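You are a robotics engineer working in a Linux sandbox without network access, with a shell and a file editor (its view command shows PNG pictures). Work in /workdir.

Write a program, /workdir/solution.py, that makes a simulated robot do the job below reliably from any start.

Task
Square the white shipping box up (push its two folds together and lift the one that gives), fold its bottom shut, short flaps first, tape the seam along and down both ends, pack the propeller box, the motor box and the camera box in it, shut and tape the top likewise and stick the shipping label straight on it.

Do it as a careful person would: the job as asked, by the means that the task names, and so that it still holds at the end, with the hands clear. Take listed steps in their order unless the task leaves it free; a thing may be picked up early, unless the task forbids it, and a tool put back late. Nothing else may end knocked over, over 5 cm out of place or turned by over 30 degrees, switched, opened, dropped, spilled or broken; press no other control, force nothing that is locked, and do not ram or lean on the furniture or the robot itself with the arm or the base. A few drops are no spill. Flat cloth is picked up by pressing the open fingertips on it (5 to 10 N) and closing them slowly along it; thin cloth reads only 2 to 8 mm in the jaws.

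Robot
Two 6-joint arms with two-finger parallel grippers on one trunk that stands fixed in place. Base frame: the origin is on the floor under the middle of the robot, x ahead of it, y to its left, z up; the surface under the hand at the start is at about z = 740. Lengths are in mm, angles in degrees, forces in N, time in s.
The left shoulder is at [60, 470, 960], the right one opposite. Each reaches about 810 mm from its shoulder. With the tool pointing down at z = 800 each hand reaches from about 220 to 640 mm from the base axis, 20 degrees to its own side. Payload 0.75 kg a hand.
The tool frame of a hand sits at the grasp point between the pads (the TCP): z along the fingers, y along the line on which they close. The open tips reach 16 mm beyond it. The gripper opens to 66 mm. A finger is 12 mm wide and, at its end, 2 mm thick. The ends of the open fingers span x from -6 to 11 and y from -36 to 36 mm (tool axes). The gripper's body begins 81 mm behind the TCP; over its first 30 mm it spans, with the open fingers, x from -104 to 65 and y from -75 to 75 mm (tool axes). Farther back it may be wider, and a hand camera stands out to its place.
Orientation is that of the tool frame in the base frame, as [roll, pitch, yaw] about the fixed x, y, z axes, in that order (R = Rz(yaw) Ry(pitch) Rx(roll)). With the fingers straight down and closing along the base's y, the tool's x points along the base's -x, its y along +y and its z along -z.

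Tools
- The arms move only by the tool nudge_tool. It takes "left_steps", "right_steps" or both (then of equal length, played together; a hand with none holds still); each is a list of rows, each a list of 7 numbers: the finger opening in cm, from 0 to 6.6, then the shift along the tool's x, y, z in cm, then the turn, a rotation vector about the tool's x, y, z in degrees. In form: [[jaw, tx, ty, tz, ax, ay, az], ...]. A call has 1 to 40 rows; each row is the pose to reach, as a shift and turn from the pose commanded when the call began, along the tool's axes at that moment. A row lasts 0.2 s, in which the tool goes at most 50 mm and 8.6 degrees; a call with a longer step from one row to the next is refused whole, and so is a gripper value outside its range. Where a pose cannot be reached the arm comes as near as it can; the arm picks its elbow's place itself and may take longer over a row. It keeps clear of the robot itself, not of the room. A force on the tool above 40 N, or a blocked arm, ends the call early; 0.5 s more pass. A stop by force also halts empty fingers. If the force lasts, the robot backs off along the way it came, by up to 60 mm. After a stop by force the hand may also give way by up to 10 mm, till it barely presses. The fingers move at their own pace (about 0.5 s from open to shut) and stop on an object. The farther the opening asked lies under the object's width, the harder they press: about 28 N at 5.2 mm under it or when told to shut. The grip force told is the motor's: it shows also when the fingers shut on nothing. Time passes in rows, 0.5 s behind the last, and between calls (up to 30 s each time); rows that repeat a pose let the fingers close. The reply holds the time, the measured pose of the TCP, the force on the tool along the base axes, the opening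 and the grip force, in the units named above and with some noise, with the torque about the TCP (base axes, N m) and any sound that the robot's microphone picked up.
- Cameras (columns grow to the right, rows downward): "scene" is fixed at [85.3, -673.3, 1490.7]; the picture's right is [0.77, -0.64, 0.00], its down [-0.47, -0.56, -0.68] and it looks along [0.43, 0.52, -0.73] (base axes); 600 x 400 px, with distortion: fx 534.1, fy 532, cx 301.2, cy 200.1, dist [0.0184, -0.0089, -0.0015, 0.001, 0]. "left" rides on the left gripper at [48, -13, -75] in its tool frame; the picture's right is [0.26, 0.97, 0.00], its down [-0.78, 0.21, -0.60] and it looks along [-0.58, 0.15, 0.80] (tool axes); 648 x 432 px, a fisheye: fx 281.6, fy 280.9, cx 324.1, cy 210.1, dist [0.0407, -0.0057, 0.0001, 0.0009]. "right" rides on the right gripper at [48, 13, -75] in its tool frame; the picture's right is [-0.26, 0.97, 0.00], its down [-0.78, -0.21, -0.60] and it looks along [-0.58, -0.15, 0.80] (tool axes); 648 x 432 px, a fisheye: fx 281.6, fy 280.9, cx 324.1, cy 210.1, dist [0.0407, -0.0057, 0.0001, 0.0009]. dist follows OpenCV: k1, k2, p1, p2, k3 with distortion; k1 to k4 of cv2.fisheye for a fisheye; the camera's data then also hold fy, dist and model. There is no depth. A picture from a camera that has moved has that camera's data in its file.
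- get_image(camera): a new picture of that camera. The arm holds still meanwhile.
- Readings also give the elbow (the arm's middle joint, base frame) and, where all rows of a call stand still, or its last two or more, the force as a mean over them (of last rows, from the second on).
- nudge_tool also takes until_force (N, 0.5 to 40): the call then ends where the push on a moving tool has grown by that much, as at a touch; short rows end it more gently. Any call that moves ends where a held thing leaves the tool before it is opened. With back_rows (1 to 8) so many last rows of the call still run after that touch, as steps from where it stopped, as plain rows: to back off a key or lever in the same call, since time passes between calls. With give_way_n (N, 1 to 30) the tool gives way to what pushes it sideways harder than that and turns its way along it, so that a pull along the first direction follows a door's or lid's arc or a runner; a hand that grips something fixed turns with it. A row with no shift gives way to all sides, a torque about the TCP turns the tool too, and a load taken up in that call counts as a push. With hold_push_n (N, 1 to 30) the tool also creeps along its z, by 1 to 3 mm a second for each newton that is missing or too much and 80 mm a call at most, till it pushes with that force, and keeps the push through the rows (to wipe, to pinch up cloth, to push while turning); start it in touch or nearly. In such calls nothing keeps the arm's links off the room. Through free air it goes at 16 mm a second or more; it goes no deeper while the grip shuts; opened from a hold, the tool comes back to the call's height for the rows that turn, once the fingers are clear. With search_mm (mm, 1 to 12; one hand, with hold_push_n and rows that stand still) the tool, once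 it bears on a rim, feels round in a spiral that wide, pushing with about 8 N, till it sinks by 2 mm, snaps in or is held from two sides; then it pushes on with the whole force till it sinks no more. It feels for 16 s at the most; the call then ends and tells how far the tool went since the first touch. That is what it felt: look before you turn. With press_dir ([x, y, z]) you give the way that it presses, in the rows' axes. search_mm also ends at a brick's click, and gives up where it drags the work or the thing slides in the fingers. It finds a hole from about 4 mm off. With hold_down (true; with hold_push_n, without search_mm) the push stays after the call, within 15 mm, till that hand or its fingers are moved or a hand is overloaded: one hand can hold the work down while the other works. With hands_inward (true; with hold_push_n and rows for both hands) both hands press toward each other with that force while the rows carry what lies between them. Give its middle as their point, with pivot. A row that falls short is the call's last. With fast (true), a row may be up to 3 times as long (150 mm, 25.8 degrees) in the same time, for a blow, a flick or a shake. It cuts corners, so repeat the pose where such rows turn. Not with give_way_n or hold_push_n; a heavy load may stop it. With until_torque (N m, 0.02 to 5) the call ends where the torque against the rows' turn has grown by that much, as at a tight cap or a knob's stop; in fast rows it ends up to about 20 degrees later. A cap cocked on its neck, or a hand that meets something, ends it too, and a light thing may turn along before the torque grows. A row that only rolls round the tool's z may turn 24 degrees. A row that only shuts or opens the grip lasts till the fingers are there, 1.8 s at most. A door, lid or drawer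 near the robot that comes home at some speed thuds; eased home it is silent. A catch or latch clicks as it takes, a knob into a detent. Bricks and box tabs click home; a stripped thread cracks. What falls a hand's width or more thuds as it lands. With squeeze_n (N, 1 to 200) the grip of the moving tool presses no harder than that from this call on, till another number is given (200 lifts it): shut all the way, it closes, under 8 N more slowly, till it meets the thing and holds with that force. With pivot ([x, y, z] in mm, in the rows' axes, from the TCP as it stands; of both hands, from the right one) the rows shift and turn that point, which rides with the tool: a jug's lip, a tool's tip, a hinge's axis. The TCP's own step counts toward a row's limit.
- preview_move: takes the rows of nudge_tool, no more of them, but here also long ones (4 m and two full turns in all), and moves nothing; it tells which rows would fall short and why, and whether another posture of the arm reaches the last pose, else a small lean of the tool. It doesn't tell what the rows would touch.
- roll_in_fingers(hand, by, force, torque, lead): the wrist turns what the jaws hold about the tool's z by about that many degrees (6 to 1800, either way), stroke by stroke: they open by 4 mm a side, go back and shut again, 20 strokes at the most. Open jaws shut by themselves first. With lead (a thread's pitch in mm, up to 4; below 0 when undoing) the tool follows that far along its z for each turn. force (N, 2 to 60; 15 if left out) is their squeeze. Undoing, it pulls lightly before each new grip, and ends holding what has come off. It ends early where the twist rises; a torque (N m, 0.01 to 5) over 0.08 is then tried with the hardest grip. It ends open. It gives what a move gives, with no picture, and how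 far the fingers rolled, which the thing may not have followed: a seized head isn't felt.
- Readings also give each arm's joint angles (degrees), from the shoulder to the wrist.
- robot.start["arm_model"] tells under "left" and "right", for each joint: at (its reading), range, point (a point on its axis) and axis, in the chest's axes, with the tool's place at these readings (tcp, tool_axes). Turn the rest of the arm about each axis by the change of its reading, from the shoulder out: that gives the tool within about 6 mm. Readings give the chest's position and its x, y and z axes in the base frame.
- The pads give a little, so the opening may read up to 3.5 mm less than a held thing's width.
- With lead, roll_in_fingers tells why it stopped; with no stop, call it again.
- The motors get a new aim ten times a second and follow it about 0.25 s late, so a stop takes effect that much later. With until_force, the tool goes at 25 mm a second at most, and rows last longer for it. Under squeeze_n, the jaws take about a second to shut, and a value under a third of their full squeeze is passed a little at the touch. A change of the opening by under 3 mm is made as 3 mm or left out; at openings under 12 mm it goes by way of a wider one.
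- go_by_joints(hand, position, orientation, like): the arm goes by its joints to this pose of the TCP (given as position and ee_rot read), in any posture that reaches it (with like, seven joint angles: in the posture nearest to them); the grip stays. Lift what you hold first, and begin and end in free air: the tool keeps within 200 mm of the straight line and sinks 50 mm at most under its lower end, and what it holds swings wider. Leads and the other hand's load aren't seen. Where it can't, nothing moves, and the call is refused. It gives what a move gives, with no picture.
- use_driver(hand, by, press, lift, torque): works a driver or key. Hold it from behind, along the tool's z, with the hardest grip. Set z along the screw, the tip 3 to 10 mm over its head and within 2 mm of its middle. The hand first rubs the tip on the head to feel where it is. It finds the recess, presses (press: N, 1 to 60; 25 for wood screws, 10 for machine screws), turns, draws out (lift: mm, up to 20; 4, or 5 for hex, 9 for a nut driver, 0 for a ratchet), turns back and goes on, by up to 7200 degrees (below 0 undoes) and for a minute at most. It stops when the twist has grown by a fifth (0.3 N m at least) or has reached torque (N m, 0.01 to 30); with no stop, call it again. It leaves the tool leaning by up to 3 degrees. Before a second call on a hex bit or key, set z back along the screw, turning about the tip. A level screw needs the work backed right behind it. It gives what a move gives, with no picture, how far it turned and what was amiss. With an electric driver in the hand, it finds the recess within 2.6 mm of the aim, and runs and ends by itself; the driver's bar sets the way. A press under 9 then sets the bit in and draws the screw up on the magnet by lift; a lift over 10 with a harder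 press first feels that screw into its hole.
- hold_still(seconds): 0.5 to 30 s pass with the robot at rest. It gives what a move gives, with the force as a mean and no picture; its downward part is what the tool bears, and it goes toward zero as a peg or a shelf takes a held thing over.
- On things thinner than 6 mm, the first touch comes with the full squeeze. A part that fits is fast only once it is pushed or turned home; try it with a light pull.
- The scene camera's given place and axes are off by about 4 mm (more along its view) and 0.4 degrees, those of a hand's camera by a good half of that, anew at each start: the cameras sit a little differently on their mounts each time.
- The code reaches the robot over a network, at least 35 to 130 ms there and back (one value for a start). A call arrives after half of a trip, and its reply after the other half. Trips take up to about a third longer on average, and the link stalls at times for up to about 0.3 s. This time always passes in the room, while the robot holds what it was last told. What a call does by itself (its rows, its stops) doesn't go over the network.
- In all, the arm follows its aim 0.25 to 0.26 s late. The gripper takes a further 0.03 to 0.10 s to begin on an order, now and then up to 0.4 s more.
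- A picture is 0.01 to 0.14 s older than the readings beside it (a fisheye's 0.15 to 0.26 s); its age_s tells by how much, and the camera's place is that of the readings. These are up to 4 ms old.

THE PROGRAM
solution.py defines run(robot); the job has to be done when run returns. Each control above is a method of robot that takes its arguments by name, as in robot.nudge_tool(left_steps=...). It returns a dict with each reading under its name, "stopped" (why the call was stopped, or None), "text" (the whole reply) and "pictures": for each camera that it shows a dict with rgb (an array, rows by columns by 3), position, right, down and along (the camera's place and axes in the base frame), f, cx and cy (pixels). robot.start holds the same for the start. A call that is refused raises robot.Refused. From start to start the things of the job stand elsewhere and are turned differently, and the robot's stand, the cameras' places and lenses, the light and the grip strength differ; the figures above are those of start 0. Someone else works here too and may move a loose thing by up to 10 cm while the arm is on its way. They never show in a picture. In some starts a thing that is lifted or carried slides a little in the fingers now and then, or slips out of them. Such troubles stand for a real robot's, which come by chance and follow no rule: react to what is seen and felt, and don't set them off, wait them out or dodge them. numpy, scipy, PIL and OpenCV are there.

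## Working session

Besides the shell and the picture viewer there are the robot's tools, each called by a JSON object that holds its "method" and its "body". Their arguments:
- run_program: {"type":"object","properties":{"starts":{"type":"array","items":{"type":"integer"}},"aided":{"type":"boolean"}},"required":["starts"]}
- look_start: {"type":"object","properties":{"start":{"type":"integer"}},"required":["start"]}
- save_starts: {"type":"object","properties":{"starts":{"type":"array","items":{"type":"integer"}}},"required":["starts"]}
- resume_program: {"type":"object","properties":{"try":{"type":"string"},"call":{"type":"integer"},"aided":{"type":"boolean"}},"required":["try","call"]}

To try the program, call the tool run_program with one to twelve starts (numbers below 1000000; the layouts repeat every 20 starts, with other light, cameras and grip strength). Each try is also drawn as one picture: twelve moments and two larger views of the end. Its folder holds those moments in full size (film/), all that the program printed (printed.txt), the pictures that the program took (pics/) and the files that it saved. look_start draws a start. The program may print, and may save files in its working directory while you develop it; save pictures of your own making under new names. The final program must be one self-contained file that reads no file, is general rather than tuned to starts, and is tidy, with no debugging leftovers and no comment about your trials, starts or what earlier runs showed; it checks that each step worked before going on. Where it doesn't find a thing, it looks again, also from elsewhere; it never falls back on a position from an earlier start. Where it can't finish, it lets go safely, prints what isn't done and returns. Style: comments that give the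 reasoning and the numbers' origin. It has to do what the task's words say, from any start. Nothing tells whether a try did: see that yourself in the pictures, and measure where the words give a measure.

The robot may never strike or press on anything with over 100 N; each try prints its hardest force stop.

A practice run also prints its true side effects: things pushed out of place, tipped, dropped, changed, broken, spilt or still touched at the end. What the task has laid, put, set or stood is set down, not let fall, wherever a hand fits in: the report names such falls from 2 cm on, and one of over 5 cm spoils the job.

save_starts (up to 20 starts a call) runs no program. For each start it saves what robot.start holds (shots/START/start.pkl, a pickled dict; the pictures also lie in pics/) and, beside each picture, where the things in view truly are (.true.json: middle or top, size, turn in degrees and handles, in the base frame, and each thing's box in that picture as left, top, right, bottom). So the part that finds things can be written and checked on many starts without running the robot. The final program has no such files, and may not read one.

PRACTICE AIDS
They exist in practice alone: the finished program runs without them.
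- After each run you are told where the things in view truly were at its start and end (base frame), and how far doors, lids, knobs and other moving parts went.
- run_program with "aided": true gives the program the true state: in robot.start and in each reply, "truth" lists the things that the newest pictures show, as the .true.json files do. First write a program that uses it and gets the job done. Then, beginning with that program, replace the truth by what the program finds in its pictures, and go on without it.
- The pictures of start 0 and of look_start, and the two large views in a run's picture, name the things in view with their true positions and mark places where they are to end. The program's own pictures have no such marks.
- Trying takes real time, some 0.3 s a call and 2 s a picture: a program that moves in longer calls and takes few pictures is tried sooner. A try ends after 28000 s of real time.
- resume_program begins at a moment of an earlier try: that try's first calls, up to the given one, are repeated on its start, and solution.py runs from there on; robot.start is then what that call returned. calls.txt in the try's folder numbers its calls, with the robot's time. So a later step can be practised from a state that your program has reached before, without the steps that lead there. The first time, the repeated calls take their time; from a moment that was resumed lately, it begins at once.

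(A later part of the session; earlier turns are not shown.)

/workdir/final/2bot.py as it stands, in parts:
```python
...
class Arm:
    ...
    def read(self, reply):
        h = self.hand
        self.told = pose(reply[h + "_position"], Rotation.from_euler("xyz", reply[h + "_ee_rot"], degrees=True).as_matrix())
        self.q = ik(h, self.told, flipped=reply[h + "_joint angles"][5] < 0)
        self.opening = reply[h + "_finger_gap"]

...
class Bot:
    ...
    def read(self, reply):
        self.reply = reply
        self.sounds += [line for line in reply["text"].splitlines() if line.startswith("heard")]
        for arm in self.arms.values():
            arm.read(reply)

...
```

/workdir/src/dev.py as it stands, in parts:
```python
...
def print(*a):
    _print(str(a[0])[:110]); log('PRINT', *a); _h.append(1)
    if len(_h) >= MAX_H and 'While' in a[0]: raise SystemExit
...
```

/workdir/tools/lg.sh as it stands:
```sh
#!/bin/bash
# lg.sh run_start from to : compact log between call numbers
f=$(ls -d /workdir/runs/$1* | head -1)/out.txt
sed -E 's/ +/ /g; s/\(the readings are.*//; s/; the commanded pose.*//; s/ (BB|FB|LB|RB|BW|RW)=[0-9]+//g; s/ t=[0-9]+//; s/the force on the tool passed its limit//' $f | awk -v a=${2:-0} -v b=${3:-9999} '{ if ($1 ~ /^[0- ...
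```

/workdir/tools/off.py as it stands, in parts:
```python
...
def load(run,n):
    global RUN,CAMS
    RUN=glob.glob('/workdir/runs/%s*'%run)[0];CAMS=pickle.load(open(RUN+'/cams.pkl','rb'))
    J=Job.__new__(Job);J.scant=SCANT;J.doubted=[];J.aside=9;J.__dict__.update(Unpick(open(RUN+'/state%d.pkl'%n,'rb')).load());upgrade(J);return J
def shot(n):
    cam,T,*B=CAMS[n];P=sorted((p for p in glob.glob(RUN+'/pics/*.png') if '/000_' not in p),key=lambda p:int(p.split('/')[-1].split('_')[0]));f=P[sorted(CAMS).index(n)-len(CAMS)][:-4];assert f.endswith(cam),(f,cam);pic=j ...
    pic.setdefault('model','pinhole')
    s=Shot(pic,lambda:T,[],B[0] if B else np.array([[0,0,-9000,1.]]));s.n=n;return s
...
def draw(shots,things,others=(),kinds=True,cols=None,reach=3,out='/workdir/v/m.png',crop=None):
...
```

{"method": "run_program", "body": {"starts": [120,121,122,123,124,125,126,127,128,129], "aided": true}}

```text
start 120: the program ran to its end; ended at 1463 s after 839 calls; force stops 0; side effects: none; picture: runs/169_start120/film.png
truly, at the start (base frame, mm): white shipping box middle [444.0, -165.0, 742.0], turned -98.0 degrees; propeller box middle [374.0, 52.0, 755.0], turned -94.0 degrees; white shipping box inside top [400.0, -158.0, 818.0], turned -98.0 degrees; motor box middle [264.0, 161.0, 760.0], turned 46.0 degrees; camera box middle [236.0, -9.0, 757.0], turned -100.0 degrees; shipping label middle [492.0, 113.0, 815.0], turned -78.0 degrees; label feeder middle [518.0, 119.0, 777.0], turned -78.0 degrees; white shipping box back bottom flap middle [334.0, -300.0, 751.0], turned to 0.0 degrees (shut 90.0, open 0.0); white shipping box left bottom flap middle [366.0, -117.0, 748.0], turned to 0.0 degrees (shut 90.0, open 0.0); white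 shipping box back wall middle [422.0, -313.0, 751.0], turned to 178.0 degrees (shut 90.0, open 0.0); white shipping box front bottom flap middle [357.0, -152.0, 742.0], turned to 0.0 degrees (shut 90.0, open 0.0); white shipping box left wall middle [450.0, -130.0, 748.0], turned to 2.0 degrees (shut 90.0, open 0.0); white shipping box back top flap middle [510.0, -326.0, 751.0], turned to 0.0 degrees (shut 90.0, open 0.0); white shipping box front top flap middle [532.0, -178.0, 742.0], turned to 0.0 degrees (shut 90.0, open 0.0); white shipping box left top flap middle [534.0, -143.0, 748.0], turned to 0.0 degrees (shut 90.0, open 0.0); leaflet middle [680.0, -192.0, 873.0], turned -100.0 degrees
truly, at the end (base frame, mm): white shipping box middle [334.0, -166.0, 792.0], turned 137.0 degrees; shipping label middle [409.0, -87.0, 845.0], turned -133.0 degrees; green clip-in battery middle [330.0, 447.0, 754.0], turned -90.0 degrees; nose camera middle [232.0, 480.0, 750.0], turned -90.0 degrees; purple flight controller middle [230.0, 550.0, 745.0], turned -90.0 degrees; blue tape gun middle [431.0, -530.0, 769.0], turned 6.0 degrees; top plate middle [333.0, 540.0, 747.0], turned -90.0 degrees; red trainer propeller middle [481.0, 500.0, 750.0], turned 0.0 degrees; white shipping box front top flap middle [360.0, -138.0, 843.0], turned to 90.2 degrees (shut 90.0, open 0.0); speed controller deck middle [275.0, 660.0, 752.0], turned -90.0 degrees; white shipping box left top flap middle [439.0, -160.0, 839.0], turned to 89.9 degrees (shut 90.0, open 0.0)
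truly, parts that move: white shipping box back bottom flap turns from 90 (shut) to 0 (open) degrees: 0 at the start, -0.9 to 90.3 on the way, 90 at the end; white shipping box left bottom flap turns from 90 (shut) to 0 (open) degrees: 0 at the start, -1.4 to 152.9 on the way, 89.7 at the end; white shipping box back wall turns from 90 (shut) to 0 (open) degrees: 178 at the start, 48 to 178 on the way, 91.6 at the end; white shipping box front bottom flap turns from 90 (shut) to 0 (open) degrees: 0 at the start, 0 to 90.4 on the way, 90 at the end; white shipping box left wall turns from 90 (shut) to 0 (open) degrees: 2 at the start, 2 to 132 on the way, 88.4 at the end; white shipping box back top flap turns from 90 (shut) to 0 (open) degrees: 0 at the start, -64.9 to 90.3 on the way, 90.2 at the end; white shipping box front top flap turns from 90 (shut) to 0 (open) degrees: 0 at the start, -66.6 to 90.3 on the way, 90.2 at the end; white shipping box left top flap turns from 90 (shut) to 0 (open) degrees: 0 at the start, -0.4 to 152.7 on the way, 89.9 at the end
The box is packed, taped and labelled.

start 121: the program ran to its end; ended at 1054 s after 572 calls; force stops 0; side effects: none; picture: runs/169_start121/film.png
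truly, at the start (base frame, mm): white shipping box middle [346.0, -149.0, 742.0], turned -60.0 degrees; propeller box middle [339.0, 127.0, 755.0], turned -83.0 degrees; white shipping box inside top [307.0, -171.0, 818.0], turned -60.0 degrees; motor box middle [257.0, 23.0, 760.0], turned 11.0 degrees; camera box middle [233.0, 169.0, 757.0], turned -111.0 degrees; shipping label middle [504.0, 105.0, 815.0], turned -96.0 degrees; white shipping box left bottom flap middle [255.0, -161.0, 748.0], turned to 0.0 degrees (shut 90.0, open 0.0); white shipping box left wall middle [329.0, -119.0, 748.0], turned to 2.0 degrees (shut 90.0, open 0.0); white shipping box front bottom flap middle [269.0, -193.0, 742.0], turned to 0.0 degrees (shut 90.0, open 0.0); white shipping box back bottom flap middle [343.0, -324.0, 751.0], turned to 0.0 degrees (shut 90.0, open 0.0); white shipping box back wall middle [420.0, -280.0, 751.0], turned to 178.0 degrees (shut 90.0, open 0.0); white shipping box left top flap middle [403.0, -77.0, 748.0], turned to 0.0 degrees (shut 90.0, open 0.0); white shipping box front top flap middle [424.0, -106.0, 742.0], turned to 0.0 degrees (shut 90.0, open 0.0); white shipping box right bottom flap middle [364.0, -352.0, 744.0], turned to -0.0 degrees (shut 90.0, open 0.0); white shipping box back top flap middle [497.0, -236.0, 751.0], turned to 0.0 degrees (shut 90.0, open 0.0); label feeder middle [530.0, 102.0, 777.0], turned -96.0 degrees
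truly, at the end (base frame, mm): white shipping box middle [511.0, -229.0, 853.0], turned 125.0 degrees; propeller box middle [270.0, 280.0, 755.0], turned 0.0 degrees; white shipping box inside top [503.0, -141.0, 856.0], turned 125.0 degrees; shipping label middle [504.0, 105.0, 815.0], turned -96.0 degrees; white shipping box left top flap middle [400.0, -220.0, 965.0], turned to 0.2 degrees (shut 90.0, open 0.0); white shipping box front top flap middle [438.0, -280.0, 853.0], turned to 1.4 degrees (shut 90.0, open 0.0); white shipping box left wall middle [469.0, -170.0, 965.0], turned to 87.7 degrees (shut 90.0, open 0.0); white shipping box back top flap middle [350.0, -156.0, 854.0], turned to 1.4 degrees (shut 90.0, open 0.0); blue tape gun middle [402.0, -697.0, 769.0], turned 22.0 degrees; speed controller deck middle [275.0, 660.0, 752.0], turned -90.0 degrees; white shipping box left bottom flap middle [507.0, -143.0, 927.0], turned to 89.9 degrees (shut 90.0, open 0.0); white shipping box right top flap middle [395.0, -213.0, 742.0], turned to 1.1 degrees (shut 90.0, open 0.0)
truly, parts that move: white shipping box left bottom flap turns from 90 (shut) to 0 (open) degrees: 0 at the start, -1.3 to 154.8 on the way, 89.9 at the end; white shipping box left wall turns from 90 (shut) to 0 (open) degrees: 2 at the start, 2 to 131.7 on the way, 87.7 at the end; white shipping box front bottom flap turns from 90 (shut) to 0 (open) degrees: 0 at the start, -1.2 to 90.4 on the way, 90.2 at the end; white shipping box back bottom flap turns from 90 (shut) to 0 (open) degrees: 0 at the start, -1 to 90.5 on the way, 90 at the end; white shipping box back wall turns from 90 (shut) to 0 (open) degrees: 178 at the start, 48.3 to 178 on the way, 92.3 at the end; white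 shipping box left top flap turns from 90 (shut) to 0 (open) degrees: 0 at the start, 0 to 0.8 on the way, 0.2 at the end; white shipping box front top flap turns from 90 (shut) to 0 (open) degrees: 0 at the start, -0.5 to 3.6 on the way, 1.4 at the end; white shipping box right bottom flap turns from 90 (shut) to 0 (open) degrees: -0 at the start, -0.3 to 154.6 on the way, 89.9 at the end
While trying to tape the bottom: the box gives way to the tape gun.
Giving up: cannot find the shipping box. Not done: bend the long top flaps out; pack the propeller box; pack t

start 122: the program ran to its end; ended at 1502 s after 832 calls; force stops 0; side effects: none; picture: runs/169_start122/film.png
truly, at the start (base frame, mm): white shipping box middle [327.0, -126.0, 742.0], turned -94.0 degrees; propeller box middle [381.0, 81.0, 755.0], turned -83.0 degrees; white shipping box inside top [283.0, -123.0, 818.0], turned -94.0 degrees; motor box middle [258.0, 96.0, 760.0], turned -87.0 degrees; camera box middle [317.0, 213.0, 757.0], turned -154.0 degrees; shipping label middle [489.0, 138.0, 815.0], turned -85.0 degrees; white shipping box back wall middle [317.0, -276.0, 751.0], turned to 178.0 degrees (shut 90.0, open 0.0); white shipping box back top flap middle [406.0, -282.0, 751.0], turned to 0.0 degrees (shut 90.0, open 0.0); white shipping box front top flap middle [416.0, -133.0, 742.0], turned to 0.0 degrees (shut 90.0, open 0.0); white shipping box left top flap middle [415.0, -97.0, 748.0], turned to 0.0 degrees (shut 90.0, open 0.0); white shipping box left wall middle [330.0, -91.0, 748.0], turned to 2.0 degrees (shut 90.0, open 0.0); white shipping box right top flap middle [399.0, -317.0, 744.0], turned to -0.0 degrees (shut 90.0, open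 0.0); white shipping box right wall middle [315.0, -311.0, 744.0], turned to 2.0 degrees (shut 90.0, open 0.0); white shipping box back bottom flap middle [228.0, -270.0, 751.0], turned to 0.0 degrees (shut 90.0, open 0.0); leaflet middle [611.0, -175.0, 873.0], turned -95.0 degrees; white shipping box front bottom flap middle [239.0, -120.0, 742.0], turned to 0.0 degrees (shut 90.0, open 0.0)
truly, at the end (base frame, mm): white shipping box middle [285.0, -192.0, 792.0], turned 131.0 degrees; shipping label middle [366.0, -117.0, 845.0], turned -138.0 degrees; blue tape gun middle [351.0, -554.0, 769.0], turned 17.0 degrees; green clip-in battery middle [330.0, 497.0, 754.0], turned -90.0 degrees; nose camera middle [232.0, 530.0, 750.0], turned -90.0 degrees; white shipping box left top flap middle [388.0, -196.0, 838.0], turned to 91.3 degrees (shut 90.0, open 0.0); white shipping box front top flap middle [313.0, -167.0, 843.0], turned to 90.2 degrees (shut 90.0, open 0.0); purple flight controller middle [230.0, 600.0, 745.0], turned -90.0 degrees; top plate middle [333.0, 590.0, 747.0], turned -90.0 degrees; white shipping box left wall middle [414.0, -223.0, 792.0], turned to 87.4 degrees (shut 90.0, open 0.0); red trainer propeller middle [481.0, 550.0, 750.0], turned 0.0 degrees; white shipping box back top flap middle [367.0, -111.0, 843.0], turned to 90.2 degrees (shut 90.0, open 0.0)
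truly, parts that move: white shipping box back wall turns from 90 (shut) to 0 (open) degrees: 178 at the start, 49 to 178 on the way, 92.6 at the end; white shipping box back top flap turns from 90 (shut) to 0 (open) degrees: 0 at the start, -62.2 to 90.3 on the way, 90.2 at the end; white shipping box front top flap turns from 90 (shut) to 0 (open) degrees: 0 at the start, -63.5 to 90.4 on the way, 90.2 at the end; white shipping box left top flap turns from 90 (shut) to 0 (open) degrees: 0 at the start, -0.3 to 155.5 on the way, 91.3 at the end; white shipping box left wall turns from 90 (shut) to 0 (open) degrees: 2 at the start, 2 to 131 on the way, 87.4 at the end; white shipping box right top flap turns from 90 (shut) to 0 (open) degrees: -0 at the start, -0.6 to 153.2 on the way, 90 at the end; white shipping box right wall turns from 90 (shut) to 0 (open) degrees: 2 at the start, 2 to 131 on the way, 87.4 at the end; white shipping box back bottom flap turns from 90 (shut) to 0 (open) degrees: 0 at the start, -1.3 to 90.5 on the way, 90 at the end
The box is packed, taped and labelled.

start 123: the program ran to its end; ended at 1311 s after 754 calls; force stops 0; side effects: none; picture: runs/169_start123/film.png
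truly, at the start (base frame, mm): white shipping box middle [305.0, -140.0, 742.0], turned -87.0 degrees; propeller box middle [365.0, 80.0, 755.0], turned -74.0 degrees; white shipping box inside top [261.0, -143.0, 818.0], turned -87.0 degrees; motor box middle [236.0, 113.0, 760.0], turned 98.0 degrees; camera box middle [264.0, 274.0, 757.0], turned 118.0 degrees; shipping label middle [487.0, 36.0, 815.0], turned -115.0 degrees; label feeder middle [511.0, 25.0, 777.0], turned -115.0 degrees; white shipping box left top flap middle [388.0, -100.0, 748.0], turned to 0.0 degrees (shut 90.0, open 0.0); white shipping box left wall middle [303.0, -105.0, 748.0], turned to 2.0 degrees (shut 90.0, open 0.0); white shipping box back wall middle [314.0, -290.0, 751.0], turned to 178.0 degrees (shut 90.0, open 0.0); white shipping box back top flap middle [403.0, -285.0, 751.0], turned to 0.0 degrees (shut 90.0, open 0.0); white shipping box front top flap middle [394.0, -135.0, 742.0], turned to 0.0 degrees (shut 90.0, open 0.0); white shipping box left bottom flap middle [218.0, -111.0, 748.0], turned to 0.0 degrees (shut 90.0, open 0.0); white shipping box right top flap middle [401.0, -320.0, 744.0], turned to -0.0 degrees (shut 90.0, open 0.0); white shipping box right wall middle [316.0, -325.0, 744.0], turned to 2.0 degrees (shut 90.0, open 0.0); white shipping box back bottom flap middle [225.0, -295.0, 751.0], turned to 0.0 degrees (shut 90.0, open 0.0)
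truly, at the end (base frame, mm): white shipping box middle [324.0, -169.0, 793.0], turned 140.0 degrees; shipping label middle [391.0, -81.0, 845.0], turned -130.0 degrees; green clip-in battery middle [330.0, 497.0, 754.0], turned -90.0 degrees; nose camera middle [232.0, 530.0, 750.0], turned -90.0 degrees; blue tape gun middle [435.0, -499.0, 769.0], turned 2.0 degrees; top plate middle [333.0, 590.0, 747.0], turned -90.0 degrees; white shipping box front top flap middle [348.0, -140.0, 843.0], turned to 90.3 degrees (shut 90.0, open 0.0); red trainer propeller middle [481.0, 550.0, 750.0], turned 0.0 degrees; white shipping box left top flap middle [426.0, -156.0, 838.0], turned to 92.2 degrees (shut 90.0, open 0.0)
truly, parts that move: white shipping box left top flap turns from 90 (shut) to 0 (open) degrees: 0 at the start, -0.8 to 155.9 on the way, 92.2 at the end; white shipping box left wall turns from 90 (shut) to 0 (open) degrees: 2 at the start, 2 to 130.5 on the way, 87.5 at the end; white shipping box back wall turns from 90 (shut) to 0 (open) degrees: 178 at the start, 49.5 to 178 on the way, 92.5 at the end; white shipping box back top flap turns from 90 (shut) to 0 (open) degrees: 0 at the start, -63 to 90.4 on the way, 90.2 at the end; white shipping box front top flap turns from 90 (shut) to 0 (open) degrees: 0 at the start, -67.9 to 90.4 on the way, 90.3 at the end; white shipping box left bottom flap turns from 90 (shut) to 0 (open) degrees: 0 at the start, -0.1 to 154.8 on the way, 89.7 at the end; white shipping box right top flap turns from 90 (shut) to 0 (open) degrees: -0 at the start, -0.1 to 154.7 on the way, 90.7 at the end; white shipping box right wall turns from 90 (shut) to 0 (open) degrees: 2 at the start, 2 to 130.5 on the way, 87.5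 at the end
The box is packed, taped and labelled.

start 124: the program ran to its end; ended at 1377 s after 803 calls; force stops 0; side effects: none; picture: runs/169_start124/film.png
truly, at the start (base frame, mm): white shipping box middle [436.0, -221.0, 742.0], turned -79.0 degrees; propeller box middle [444.0, -9.0, 755.0], turned -91.0 degrees; white shipping box inside top [392.0, -229.0, 818.0], turned -79.0 degrees; motor box middle [323.0, -36.0, 760.0], turned -28.0 degrees; camera box middle [382.0, 144.0, 757.0], turned -2.0 degrees; shipping label middle [527.0, 34.0, 815.0], turned -80.0 degrees; white shipping box back wall middle [464.0, -368.0, 751.0], turned to 178.0 degrees (shut 90.0, open 0.0); white shipping box back bottom flap middle [376.0, -384.0, 751.0], turned to 0.0 degrees (shut 90.0, open 0.0); white shipping box right wall middle [470.0, -403.0, 744.0], turned to 2.0 degrees (shut 90.0, open 0.0); white shipping box back top flap middle [551.0, -352.0, 751.0], turned to 0.0 degrees (shut 90.0, open 0.0); white shipping box left wall middle [430.0, -186.0, 748.0], turned to 2.0 degrees (shut 90.0, open 0.0); white shipping box right bottom flap middle [387.0, -418.0, 744.0], turned to -0.0 degrees (shut 90.0, open 0.0); white shipping box front bottom flap middle [349.0, -237.0, 742.0], turned to 0.0 degrees (shut 90.0, open 0.0); white shipping box right top flap middle [554.0, -387.0, 744.0], turned to -0.0 degrees (shut 90.0, open 0.0); white shipping box front top flap middle [523.0, -204.0, 742.0], turned to 0.0 degrees (shut 90.0, open 0.0); white shipping box left bottom flap middle [346.0, -202.0, 748.0], turned to 0.0 degrees (shut 90.0, open 0.0)
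truly, at the end (base frame, mm): white shipping box middle [338.0, -194.0, 793.0], turned 143.0 degrees; shipping label middle [403.0, -104.0, 845.0], turned -125.0 degrees; nose camera middle [331.0, 480.0, 750.0], turned -90.0 degrees; green clip-in battery middle [430.0, 447.0, 754.0], turned -90.0 degrees; purple flight controller middle [330.0, 550.0, 745.0], turned -90.0 degrees; white shipping box front top flap middle [361.0, -163.0, 843.0], turned to 90.2 degrees (shut 90.0, open 0.0); top plate middle [433.0, 540.0, 747.0], turned -90.0 degrees; white shipping box left top flap middle [440.0, -176.0, 838.0], turned to 92.0 degrees (shut 90.0, open 0.0); speed controller deck middle [375.0, 660.0, 752.0], turned -90.0 degrees; white shipping box left wall middle [471.0, -197.0, 792.0], turned to 87.4 degrees (shut 90.0, open 0.0)
truly, parts that move: white shipping box back wall turns from 90 (shut) to 0 (open) degrees: 178 at the start, 47.9 to 178 on the way, 92.6 at the end; white shipping box back bottom flap turns from 90 (shut) to 0 (open) degrees: 0 at the start, -1.6 to 90.4 on the way, 90 at the end; white shipping box right wall turns from 90 (shut) to 0 (open) degrees: 2 at the start, 2 to 132.1 on the way, 87.4 at the end; white shipping box back top flap turns from 90 (shut) to 0 (open) degrees: 0 at the start, -67.3 to 90.3 on the way, 90.2 at the end; white shipping box left wall turns from 90 (shut) to 0 (open) degrees: 2 at the start, 2 to 132.1 on the way, 87.4 at the end; white shipping box right bottom flap turns from 90 (shut) to 0 (open) degrees: -0 at the start, -1.2 to 157.4 on the way, 89.8 at the end; white shipping box front bottom flap turns from 90 (shut) to 0 (open) degrees: 0 at the start, -1.5 to 90.4 on the way, 90 at the end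; white shipping box right top flap turns from 90 (shut) to 0 (open) degrees: -0 at the start, -0.8 to 157.5 on the way, 89.9 at the end
The box is packed, taped and labelled.

start 125: the program ran to its end; ended at 1408 s after 757 calls; force stops 0; side effects: none; picture: runs/169_start125/film.png
truly, at the start (base frame, mm): white shipping box middle [354.0, -49.0, 742.0], turned -104.0 degrees; propeller box middle [299.0, 381.0, 755.0], turned 26.0 degrees; white shipping box inside top [311.0, -38.0, 818.0], turned -104.0 degrees; motor box middle [392.0, 268.0, 760.0], turned -111.0 degrees; camera box middle [293.0, 171.0, 757.0], turned -177.0 degrees; shipping label middle [509.0, 235.0, 815.0], turned -55.0 degrees; white shipping box left wall middle [363.0, -15.0, 748.0], turned to 2.0 degrees (shut 90.0, open 0.0); white shipping box left bottom flap middle [280.0, 6.0, 748.0], turned to 0.0 degrees (shut 90.0, open 0.0); white shipping box left top flap middle [445.0, -36.0, 748.0], turned to 0.0 degrees (shut 90.0, open 0.0); white shipping box front bottom flap middle [268.0, -27.0, 742.0], turned to 0.0 degrees (shut 90.0, open 0.0); white shipping box front top flap middle [440.0, -71.0, 742.0], turned to 0.0 degrees (shut 90.0, open 0.0); label feeder middle [530.0, 250.0, 777.0], turned -55.0 degrees; white shipping box back wall middle [317.0, -194.0, 751.0], turned to 178.0 degrees (shut 90.0, open 0.0); white shipping box back bottom flap middle [231.0, -172.0, 751.0], turned to 0.0 degrees (shut 90.0, open 0.0); white shipping box back top flap middle [403.0, -216.0, 751.0], turned to 0.0 degrees (shut 90.0, open 0.0); white shipping box right wall middle [308.0, -229.0, 744.0], turned to 2.0 degrees (shut 90.0, open 0.0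)
truly, at the end (base frame, mm): white shipping box middle [339.0, -163.0, 792.0], turned 138.0 degrees; shipping label middle [413.0, -85.0, 845.0], turned -132.0 degrees; blue tape gun middle [391.0, -423.0, 769.0], turned -8.0 degrees; green clip-in battery middle [330.0, 597.0, 754.0], turned -90.0 degrees; nose camera middle [232.0, 630.0, 750.0], turned -90.0 degrees; white shipping box front top flap middle [364.0, -134.0, 843.0], turned to 90.3 degrees (shut 90.0, open 0.0); white shipping box left top flap middle [442.0, -154.0, 837.0], turned to 92.8 degrees (shut 90.0, open 0.0); label feeder middle [530.0, 250.0, 777.0], turned -55.0 degrees
truly, parts that move: white shipping box left wall turns from 90 (shut) to 0 (open) degrees: 2 at the start, 2 to 130.2 on the way, 87.4 at the end; white shipping box left bottom flap turns from 90 (shut) to 0 (open) degrees: 0 at the start, -1.3 to 152.3 on the way, 89.7 at the end; white shipping box left top flap turns from 90 (shut) to 0 (open) degrees: 0 at the start, -0.4 to 154.2 on the way, 92.8 at the end; white shipping box front bottom flap turns from 90 (shut) to 0 (open) degrees: 0 at the start, -1.5 to 90.5 on the way, 90 at the end; white shipping box front top flap turns from 90 (shut) to 0 (open) degrees: 0 at the start, -65.8 to 90.4 on the way, 90.3 at the end; white shipping box back wall turns from 90 (shut) to 0 (open) degrees: 178 at the start, 49.8 to 178 on the way, 92.6 at the end; white shipping box back bottom flap turns from 90 (shut) to 0 (open) degrees: 0 at the start, -1.5 to 90.5 on the way, 90 at the end; white shipping box back top flap turns from 90 (shut) to 0 (open) degrees: 0 at the start, -58.7 to 90.3 on the way, 90.2 at the end
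While trying to tape the bottom: the tape gun has left the fingers.
The box is packed, taped and labelled.

start 126: the program ran to its end; ended at 1368 s after 825 calls; force stops 0; side effects: none; picture: runs/169_start126/film.png
truly, at the start (base frame, mm): white shipping box middle [333.0, -180.0, 742.0], turned -90.0 degrees; propeller box middle [343.0, 55.0, 755.0], turned -88.0 degrees; white shipping box inside top [288.0, -180.0, 818.0], turned -90.0 degrees; motor box middle [505.0, -34.0, 760.0], turned -49.0 degrees; camera box middle [242.0, 68.0, 757.0], turned -156.0 degrees; shipping label middle [465.0, 85.0, 815.0], turned -90.0 degrees; label feeder middle [491.0, 85.0, 777.0], turned -90.0 degrees; white shipping box left wall middle [333.0, -145.0, 748.0], turned to 2.0 degrees (shut 90.0, open 0.0); white shipping box left top flap middle [418.0, -145.0, 748.0], turned to 0.0 degrees (shut 90.0, open 0.0); white shipping box left bottom flap middle [248.0, -145.0, 748.0], turned to 0.0 degrees (shut 90.0, open 0.0); white shipping box back wall middle [333.0, -330.0, 751.0], turned to 178.0 degrees (shut 90.0, open 0.0); white shipping box back top flap middle [422.0, -330.0, 751.0], turned to 0.0 degrees (shut 90.0, open 0.0); white shipping box back bottom flap middle [244.0, -330.0, 751.0], turned to 0.0 degrees (shut 90.0, open 0.0); white shipping box right wall middle [333.0, -365.0, 744.0], turned to 2.0 degrees (shut 90.0, open 0.0); white shipping box front top flap middle [422.0, -180.0, 742.0], turned to 0.0 degrees (shut 90.0, open 0.0); white shipping box front bottom flap middle [244.0, -180.0, 742.0], turned to 0.0 degrees (shut 90.0, open 0.0)
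truly, at the end (base frame, mm): white shipping box middle [338.0, -166.0, 793.0], turned 139.0 degrees; shipping label middle [410.0, -83.0, 845.0], turned -130.0 degrees; green clip-in battery middle [330.0, 447.0, 754.0], turned -90.0 degrees; nose camera middle [232.0, 480.0, 750.0], turned -90.0 degrees; blue tape gun middle [368.0, -565.0, 769.0], turned 11.0 degrees; purple flight controller middle [230.0, 550.0, 745.0], turned -90.0 degrees; top plate middle [333.0, 540.0, 747.0], turned -90.0 degrees; red trainer propeller middle [481.0, 500.0, 750.0], turned 0.0 degrees; white shipping box front top flap middle [363.0, -137.0, 843.0], turned to 90.2 degrees (shut 90.0, open 0.0); speed controller deck middle [275.0, 660.0, 752.0], turned -90.0 degrees; white shipping box left top flap middle [442.0, -156.0, 839.0], turned to 89.9 degrees (shut 90.0, open 0.0)
truly, parts that move: white shipping box left wall turns from 90 (shut) to 0 (open) degrees: 2 at the start, 2 to 130.8 on the way, 88.5 at the end; white shipping box left top flap turns from 90 (shut) to 0 (open) degrees: 0 at the start, -0.3 to 153 on the way, 89.9 at the end; white shipping box left bottom flap turns from 90 (shut) to 0 (open) degrees: 0 at the start, -1.6 to 153.4 on the way, 89.7 at the end; white shipping box back wall turns from 90 (shut) to 0 (open) degrees: 178 at the start, 49.2 to 178 on the way, 91.5 at the end; white shipping box back top flap turns from 90 (shut) to 0 (open) degrees: 0 at the start, -66.9 to 90.3 on the way, 90.2 at the end; white shipping box back bottom flap turns from 90 (shut) to 0 (open) degrees: 0 at the start, -1.7 to 90.3 on the way, 90 at the end; white shipping box right wall turns from 90 (shut) to 0 (open) degrees: 2 at the start, 2 to 130.8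 on the way, 88.5 at the end; white shipping box front top flap turns from 90 (shut) to 0 (open) degrees: 0 at the start, -66.4 to 90.3 on the way, 90.2 at the end
The box is packed, taped and labelled.

start 127: the program ran to its end; ended at 1396 s after 753 calls; force stops 0; side effects: none; picture: runs/169_start127/film.png
truly, at the start (base frame, mm): white shipping box middle [454.0, -161.0, 742.0], turned -95.0 degrees; propeller box middle [427.0, 211.0, 755.0], turned 77.0 degrees; white shipping box inside top [410.0, -158.0, 818.0], turned -95.0 degrees; motor box middle [344.0, 76.0, 760.0], turned 71.0 degrees; camera box middle [475.0, 31.0, 757.0], turned 91.0 degrees; shipping label middle [573.0, 65.0, 815.0], turned -77.0 degrees; label feeder middle [599.0, 70.0, 777.0], turned -77.0 degrees; white shipping box left bottom flap middle [372.0, -120.0, 748.0], turned to 0.0 degrees (shut 90.0, open 0.0); white shipping box front bottom flap middle [366.0, -154.0, 742.0], turned to 0.0 degrees (shut 90.0, open 0.0); white shipping box left wall middle [457.0, -126.0, 748.0], turned to 2.0 degrees (shut 90.0, open 0.0); white shipping box back bottom flap middle [354.0, -304.0, 751.0], turned to 0.0 degrees (shut 90.0, open 0.0); white shipping box back wall middle [442.0, -311.0, 751.0], turned to 178.0 degrees (shut 90.0, open 0.0); white shipping box right bottom flap middle [355.0, -339.0, 744.0], turned to -0.0 degrees (shut 90.0, open 0.0); white shipping box left top flap middle [542.0, -133.0, 748.0], turned to 0.0 degrees (shut 90.0, open 0.0); green clip-in battery middle [430.0, 447.0, 754.0], turned -90.0 degrees; white shipping box front top flap middle [543.0, -169.0, 742.0], turned to 0.0 degrees (shut 90.0, open 0.0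)
truly, at the end (base frame, mm): white shipping box middle [336.0, -162.0, 793.0], turned 138.0 degrees; shipping label middle [406.0, -81.0, 845.0], turned -131.0 degrees; nose camera middle [332.0, 480.0, 750.0], turned -90.0 degrees; green clip-in battery middle [430.0, 447.0, 754.0], turned -90.0 degrees; purple flight controller middle [330.0, 550.0, 745.0], turned -90.0 degrees; top plate middle [433.0, 540.0, 747.0], turned -90.0 degrees; white shipping box front top flap middle [361.0, -134.0, 843.0], turned to 90.2 degrees (shut 90.0, open 0.0); white shipping box left top flap middle [439.0, -153.0, 839.0], turned to 90.9 degrees (shut 90.0, open 0.0); speed controller deck middle [375.0, 660.0, 752.0], turned -90.0 degrees
truly, parts that move: white shipping box left bottom flap turns from 90 (shut) to 0 (open) degrees: 0 at the start, -0.9 to 155 on the way, 89.7 at the end; white shipping box front bottom flap turns from 90 (shut) to 0 (open) degrees: 0 at the start, -1.5 to 90.5 on the way, 89.9 at the end; white shipping box left wall turns from 90 (shut) to 0 (open) degrees: 2 at the start, 2 to 131.2 on the way, 87.5 at the end; white shipping box back bottom flap turns from 90 (shut) to 0 (open) degrees: 0 at the start, -1.4 to 90.5 on the way, 90 at the end; white shipping box back wall turns from 90 (shut) to 0 (open) degrees: 178 at the start, 48.8 to 178 on the way, 92.5 at the end; white shipping box right bottom flap turns from 90 (shut) to 0 (open) degrees: -0 at the start, -0.6 to 155.5 on the way, 89.8 at the end; white shipping box left top flap turns from 90 (shut) to 0 (open) degrees: 0 at the start, -0.1 to 153.9 on the way, 90.9 at the end; white shipping box front top flap turns from 90 (shut) to 0 (open) degrees: 0 at the start,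 -68.2 to 90.4 on the way, 90.2 at the end
The box is packed, taped and labelled.

start 128: the program ran to its end; ended at 1282 s after 720 calls; force stops 0; side effects: none; picture: runs/169_start128/film.png
truly, at the start (base frame, mm): white shipping box middle [495.0, -126.0, 742.0], turned -122.0 degrees; propeller box middle [348.0, 80.0, 755.0], turned 86.0 degrees; white shipping box inside top [457.0, -102.0, 818.0], turned -122.0 degrees; motor box middle [266.0, -60.0, 760.0], turned -88.0 degrees; camera box middle [428.0, 229.0, 757.0], turned 127.0 degrees; shipping label middle [558.0, 184.0, 815.0], turned -55.0 degrees; white shipping box back bottom flap middle [340.0, -205.0, 751.0], turned to 0.0 degrees (shut 90.0, open 0.0); white shipping box front bottom flap middle [420.0, -79.0, 742.0], turned to 0.0 degrees (shut 90.0, open 0.0); white shipping box right bottom flap middle [324.0, -237.0, 744.0], turned to -0.0 degrees (shut 90.0, open 0.0); white shipping box left bottom flap middle [442.0, -51.0, 748.0], turned to 0.0 degrees (shut 90.0, open 0.0); white shipping box back wall middle [415.0, -253.0, 751.0], turned to 178.0 degrees (shut 90.0, open 0.0); white shipping box left wall middle [514.0, -97.0, 748.0], turned to 2.0 degrees (shut 90.0, open 0.0); white shipping box back top flap middle [490.0, -300.0, 751.0], turned to 0.0 degrees (shut 90.0, open 0.0); white shipping box front top flap middle [570.0, -174.0, 742.0], turned to 0.0 degrees (shut 90.0, open 0.0); white shipping box left top flap middle [586.0, -142.0, 748.0], turned to 0.0 degrees (shut 90.0, open 0.0); label feeder middle [580.0, 199.0, 777.0], turned -55.0 degrees
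truly, at the end (base frame, mm): white shipping box middle [336.0, -166.0, 793.0], turned 138.0 degrees; shipping label middle [409.0, -83.0, 845.0], turned -130.0 degrees; blue tape gun middle [416.0, -510.0, 769.0], turned 22.0 degrees; nose camera middle [281.0, 580.0, 750.0], turned -90.0 degrees; green clip-in battery middle [380.0, 547.0, 754.0], turned -90.0 degrees; white shipping box front top flap middle [362.0, -138.0, 843.0], turned to 90.2 degrees (shut 90.0, open 0.0); white shipping box left top flap middle [439.0, -158.0, 839.0], turned to 90.4 degrees (shut 90.0, open 0.0); top plate middle [383.0, 640.0, 747.0], turned -90.0 degrees
truly, parts that move: white shipping box back bottom flap turns from 90 (shut) to 0 (open) degrees: 0 at the start, -1.1 to 90.4 on the way, 90 at the end; white shipping box front bottom flap turns from 90 (shut) to 0 (open) degrees: 0 at the start, 0 to 90.4 on the way, 90 at the end; white shipping box right bottom flap turns from 90 (shut) to 0 (open) degrees: -0 at the start, -0.1 to 154.6 on the way, 89.8 at the end; white shipping box left bottom flap turns from 90 (shut) to 0 (open) degrees: 0 at the start, -0.2 to 154.7 on the way, 89.7 at the end; white shipping box back wall turns from 90 (shut) to 0 (open) degrees: 178 at the start, 48.7 to 178 on the way, 92.6 at the end; white shipping box left wall turns from 90 (shut) to 0 (open) degrees: 2 at the start, 2 to 131.3 on the way, 87.4 at the end; white shipping box back top flap turns from 90 (shut) to 0 (open) degrees: 0 at the start, -64.5 to 90.4 on the way, 90.2 at the end; white shipping box front top flap turns from 90 (shut) to 0 (open) degrees: 0 at the start, -66.7 to 90.4 on the way, 90.2 at the end
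The box is packed, taped and labelled.

start 129: the program ran to its end; ended at 1252 s after 781 calls; force stops 0; side effects: none; picture: runs/169_start129/film.png
truly, at the start (base frame, mm): white shipping box middle [366.0, -142.0, 742.0], turned -84.0 degrees; propeller box middle [367.0, 82.0, 755.0], turned 20.0 degrees; white shipping box inside top [321.0, -147.0, 818.0], turned -84.0 degrees; motor box middle [561.0, 10.0, 760.0], turned -155.0 degrees; camera box middle [345.0, 231.0, 757.0], turned 178.0 degrees; shipping label middle [559.0, 162.0, 815.0], turned -102.0 degrees; white shipping box back wall middle [382.0, -291.0, 751.0], turned to 178.0 degrees (shut 90.0, open 0.0); white shipping box left wall middle [362.0, -107.0, 748.0], turned to 2.0 degrees (shut 90.0, open 0.0); white shipping box front bottom flap middle [277.0, -152.0, 742.0], turned to 0.0 degrees (shut 90.0, open 0.0); white shipping box back bottom flap middle [293.0, -301.0, 751.0], turned to 0.0 degrees (shut 90.0, open 0.0); white shipping box left bottom flap middle [278.0, -116.0, 748.0], turned to 0.0 degrees (shut 90.0, open 0.0); white shipping box front top flap middle [454.0, -133.0, 742.0], turned to 0.0 degrees (shut 90.0, open 0.0); white shipping box back top flap middle [470.0, -282.0, 751.0], turned to 0.0 degrees (shut 90.0, open 0.0); white shipping box left top flap middle [446.0, -98.0, 748.0], turned to 0.0 degrees (shut 90.0, open 0.0); label feeder middle [584.0, 156.0, 777.0], turned -102.0 degrees; blue tape gun middle [430.0, -511.0, 769.0], turned 12.0 degrees
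truly, at the end (base frame, mm): white shipping box middle [334.0, -164.0, 792.0], turned 138.0 degrees; shipping label middle [408.0, -86.0, 845.0], turned -132.0 degrees; nose camera middle [282.0, 530.0, 750.0], turned -90.0 degrees; green clip-in battery middle [380.0, 497.0, 754.0], turned -90.0 degrees; blue tape gun middle [430.0, -508.0, 769.0], turned 12.0 degrees; purple flight controller middle [280.0, 600.0, 745.0], turned -90.0 degrees; top plate middle [383.0, 590.0, 747.0], turned -90.0 degrees; white shipping box front top flap middle [360.0, -136.0, 843.0], turned to 90.2 degrees (shut 90.0, open 0.0); white shipping box left top flap middle [437.0, -156.0, 839.0], turned to 89.9 degrees (shut 90.0, open 0.0)
truly, parts that move: white shipping box back wall turns from 90 (shut) to 0 (open) degrees: 178 at the start, 49.5 to 178 on the way, 92.5 at the end; white shipping box left wall turns from 90 (shut) to 0 (open) degrees: 2 at the start, 2 to 130.5 on the way, 87.5 at the end; white shipping box front bottom flap turns from 90 (shut) to 0 (open) degrees: 0 at the start, -1.5 to 90.5 on the way, 90 at the end; white shipping box back bottom flap turns from 90 (shut) to 0 (open) degrees: 0 at the start, -1.5 to 90.5 on the way, 90 at the end; white shipping box left bottom flap turns from 90 (shut) to 0 (open) degrees: 0 at the start, -0.5 to 153.7 on the way, 89.7 at the end; white shipping box front top flap turns from 90 (shut) to 0 (open) degrees: 0 at the start, -65.7 to 90.3 on the way, 90.2 at the end; white shipping box back top flap turns from 90 (shut) to 0 (open) degrees: 0 at the start, -62.6 to 90.3 on the way, 90.2 at the end; white shipping box left top flap turns from 90 (shut) to 0 (open) degrees: 0 at the start, 0 to 151.7 on the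 way, 89.9 at the end
The box is packed, taped and labelled.
```

```bash
cd /workdir; W=170 tools/lg.sh 169_start121 230 | head -70; W=170 tools/lg.sh 169_start125 | grep -B4 -A12 "PRINT While"
```

```text
 239 look on flaps [326.9 -97. 9.9 89.4] fl [-1. -0. 1. -0.] met 0.71 | off [-5.9 2.6 -0.5] yaw -80.0 tilt 90 LW=89
STEP 239 fold the bottom's short flaps cpu=24
 239 carry shippi room 23 ((0, 20),) [387. -45. 57. 89.4]
 259 look on flaps [386. -39.7 56.7 88.8] fl [-2. 4. 0. -1.] met 0.73 | off [-3.5 2.1 -0.5] yaw -33.0 tilt 90 LW=88
 259 crease shippi room 21 ((12, 22),)
 call 269 STOP stopped in row 1 (right hand): the held thing left the tool
 280 look on flaps [383. -39.3 55.5 87.5] fl [86. 86. -2. -2.] met 0.80 | off [-4.1 1.4 -0.5] yaw -35.0 tilt 90 LW=87
STEP 280 fold the bottom's long flaps cpu=63
 280 fold shippi room 39 ((35, 35),)
 298 look on flaps [382.8 -39.3 55.6 87.6] fl [86. 86. 46. 45.] met 0.75 | off [-4.1 1.2 -0.5] yaw -34.0 tilt 90 LW=87
STEP 298 tape the bottom cpu=64
 298 pick tape g room 23 ()
 310 hold tape gun plate[29. 0. 0.] [ 392.9 -698.8 921.8] 22.2 met 0.86 | off [-1.1 2.2 -3.2] yaw 21.0 tilt 60 moved [ 3.9 0. -3.6] [ 0. -1.5 0. ]
 310 tape shippi room 26 (66, 0)
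 311 hold tape gun plate[29. 0. 0.] [ 392.9 -698.8 921.8] 22.2 met 0.86 | off [-1.1 2.2 -3.2] yaw 21.0 tilt 60 moved [ 3.9 0. -3.7] [ 0. -1.5 0. ]
 323 hold tape gun plate[29. 0. 0.] [ 569.8 -166.9 997.7] 145.7 met 0.87 | off [-4.2 1.1 -5.3] yaw 147.0 tilt 90 moved [ 3.7 0. -3.5] [ 0. -1.2 0. ]
 348 hold tape gun plate[29. 0. 0.] [189.8 92.4 968.5] -35.1 met 0.85 | off [-1.2 -0.6 0.5] yaw -35.0 tilt 90 moved [ 3. 0. -4.9] [ 0. -1.8 0. ]
 heard 326:rip 328:rip, rip 329:rip 332:rip 336:rip, rip, rip, rip 337:rip 344:rip
PRINT While trying to tape the bottom: the box gives way to the tape gun.
 354 put tape g room 22 ()
 heard 353:snap
 371 look on flaps [403.1 -76.3 56.1 87.5] fl [90. 90. 90. 90.] met 0.80 | off [-4.3 3.9 -0.5] yaw -34.0 tilt 90 LW=87
 tape ############... ###............ ##################################### facing 0.67 -0.48
 share (5, 2, 8) 14 0.21
STEP 381 tape the bottom cpu=69
 381 shove shippi room 43 (90, 55, -45, 1) [403.1 -76.3 65.1 87.5]
 412 look on flaps [402.7 -84.5 67.3 87.6] fl [90. 90. 91. 89.] met 0.81 | off [-3.8 3.9 -0.5] yaw -23.0 tilt 90 LW=87
 412 pick tape g room 21 ()
 427 hold tape gun plate[29. 0. 0.] [ 391.4 -698.8 918.6] 22.0 met 0.86 | off [-1.6 2.2 -3.4] yaw 21.0 tilt 64 moved [ 1.5 0. -7.6] [0. 2.1 0. ]
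 427 tape shippi room 17 (66, 0)
 428 hold tape gun plate[29. 0. 0.] [ 391.3 -699. 918.5] 22.0 met 0.86 | off [-1.7 3. -3.5] yaw 21.0 tilt 64 moved [ 1.5 0. -7.8] [0. 2.1 0. ]
 443 hold tape gun plate[29. 0. 0.] [ 609.2 -171.7 997.4] 159.4 met 0.86 | off [-3.8 2.3 -4.6] yaw 159.0 tilt 90 moved [ 1.4 0. -7.9] [0. 2.1 0. ]
 heard 450:rip 452:rip, rip 455:rip 456:rip 460:rip, rip, rip, rip 461:rip 467:rip 469:rip 473:snap
 474 put tape g room 19 ()
 478 hold tape gun plate[29. 0. 0.] [ 402.5 -694. 919.1] 22.0 met 0.84 | off [-1.5 3. -2.9] yaw 21.0 tilt 60 moved [-3.5 0. -3.8] [ 0. -2.1 0. ]
 493 look on flaps [403.2 -88. 67.8 87.8] fl [90. 90. 90. 89.] met 0.76 | off [-4.4 4.1 -0.5] yaw -22.0 tilt 90 LW=87
 tape ############... ###########.... ##################################### facing 0.66 -0.38
STEP 503 turn the box over cpu=75
 503 flip shippi room 18 (50, -45)
PRINT Giving up: cannot find the shipping box. Not done: bend the long top flaps out; pack the propeller box; pack the motor box; pack the camera box; fold the top's shor
END 572 cpu=81
 254 hold tape gun plate[29. 0. 0.] [ 554.5 -149.8 993.1] 136.7 met 0.76 | off [-0.5 6.2 -3.9] yaw 135.0 tilt 92 moved [-3. 0. -4.5] [0. 1.8 0. ]
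 heard 263:rip 264:rip, rip 265:rip 268:rip 272:rip, rip, rip, rip 273:rip 280:rip 282:rip 286:snap
 287 put tape g room 16 ()
 call 290 STOP stopped in row 12 (right hand): the held thing left the tool
PRINT While trying to tape the bottom: the tape gun has left the fingers.
 300 look on flaps [365.6 -30.1 56.8 87.4] fl [90. 90. 90. 89.] met 0.77 | off [-0.1 5.6 -0.5] yaw -34.0 tilt 90 LW=87
 340 look tape gun hub[ 27. -3.5 180. ] [ 343.3 -371.2 767. ] 33.1 met 0.63 | off [3.3 4.8 0. ] yaw 34.0 tilt 176
 tape ###########.... ##########..... ##################################### facing 0.67 -0.48
STEP 350 lay the tape gun ready cpu=112
 350 heave tape g room 18 (-80, 1, 0, 0)
 370 look tape gun [ 461.4 -537.8 769. ] 11.3 met 0.67 | off [3.4 7.2 0. ] yaw 10.0 tilt 0
STEP 370 turn the box over cpu=114
 370 flip shippi room 18 (50, -30)
 share (5, 2, 8) 54 0.00
 402 look on bottom [362. -24.3 54.9 92.9] fl [2. 2. 3. 4.] met 0.76 | off [-0. 4.8 0.2] yaw 145.0 tilt 90 LW=87
STEP 402 bend the long top flaps out cpu=116
 402 flare shippi room 25 ((12, 12),)
```

```bash
cd /workdir && cat src/watch.py; grep -E '^5(0[3-9]|[123][0-9]) ' runs/169_start121/calls.txt | tr '\n' ';' | cut -c1-1500; rm -f v/m.png; cat > /tmp/a.py <<'E'
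exec(open('/workdir/tools/off.py').read())
J=load('169_start121',503)
ns=[n for n in sorted(CAMS) if 503<n<545]
print([(n,CAMS[n][0]) for n in ns])
draw([shot(n) for n in ns[:6]],[J.box],[],kinds=False,cols=3)
E
python3 /tmp/a.py; grep -h " flip " runs/1[3-6]*/out.txt | awk '{print $6,$7}' | sort | uniq -c
```

```text
# dev: after every move within the watched actions, take pictures and log the truth of the box
WATCH, CAMS_ = (), ('scene', 'left', 'right')
_do, _move = Dev.do, Dev.move
def do_(s, action, thing, *a, **k):
    s.watching = action.__name__ in WATCH
    try: _do(s, action, thing, *a, **k)
    finally: s.watching = False
def move_(s, **k):
    r = _move(s, **k)
    if getattr(s, 'watching', False):
        n = s.n()
        for c in CAMS_: s.shoot(c)
        t = s.robot.truth.get(WATCH_THING); 
        log('    w', n, *['%s %s d%s' % (h[0], s.arms[h].pose[:3, 3].round(), (s.arms[h].pose - s.arms[h].goal)[:3, 3].round()) for h in HANDS if h in k], {k: t.get(k) for k in ('centre', 'yaw', 'tilt')} if t and t['n'] > n else '')
    return r
WATCH_THING = 'white shipping box'
Dev.do, Dev.move = do_, move_
503 915.5 s get_image;504 917.4 s nudge_tool;505 922.0 s nudge_tool;506 929.9 s nudge_tool;507 930.0 s get_image;508 930.1 s get_image;509 930.2 s get_image;510 931.2 s nudge_tool;511 932.0 s nudge_tool;512 932.8 s nudge_tool;513 933.6 s nudge_tool;514 934.4 s nudge_tool;515 936.2 s nudge_tool;516 937.2 s nudge_tool;517 938.2 s nudge_tool;518 939.2 s nudge_tool;519 940.7 s nudge_tool;520 941.9 s nudge_tool;521 943.0 s nudge_tool;522 944.3 s nudge_tool;523 945.5 s nudge_tool;524 947.7 s nudge_tool;525 949.2 s nudge_tool;526 950.4 s nudge_tool;527 952.0 s nudge_tool;528 953.6 s nudge_tool;529 955.4 s nudge_tool;530 962.8 s nudge_tool;531 967.9 s nudge_tool;532 969.5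 s nudge_tool;533 969.6 s get_image;534 969.7 s get_image;535 969.8 s get_image;536 973.5 s nudge_tool;537 976.5 s nudge_tool;538 979.4 s nudge_tool;539 979.5 s get_image;
[(507, 'left'), (508, 'right'), (509, 'scene'), (533, 'scene'), (534, 'left'), (535, 'right'), (539, 'left'), (541, 'left'), (543, 'left')]
      1 (40, -45)
     53 (50, -30)
      5 (50, -45)
```

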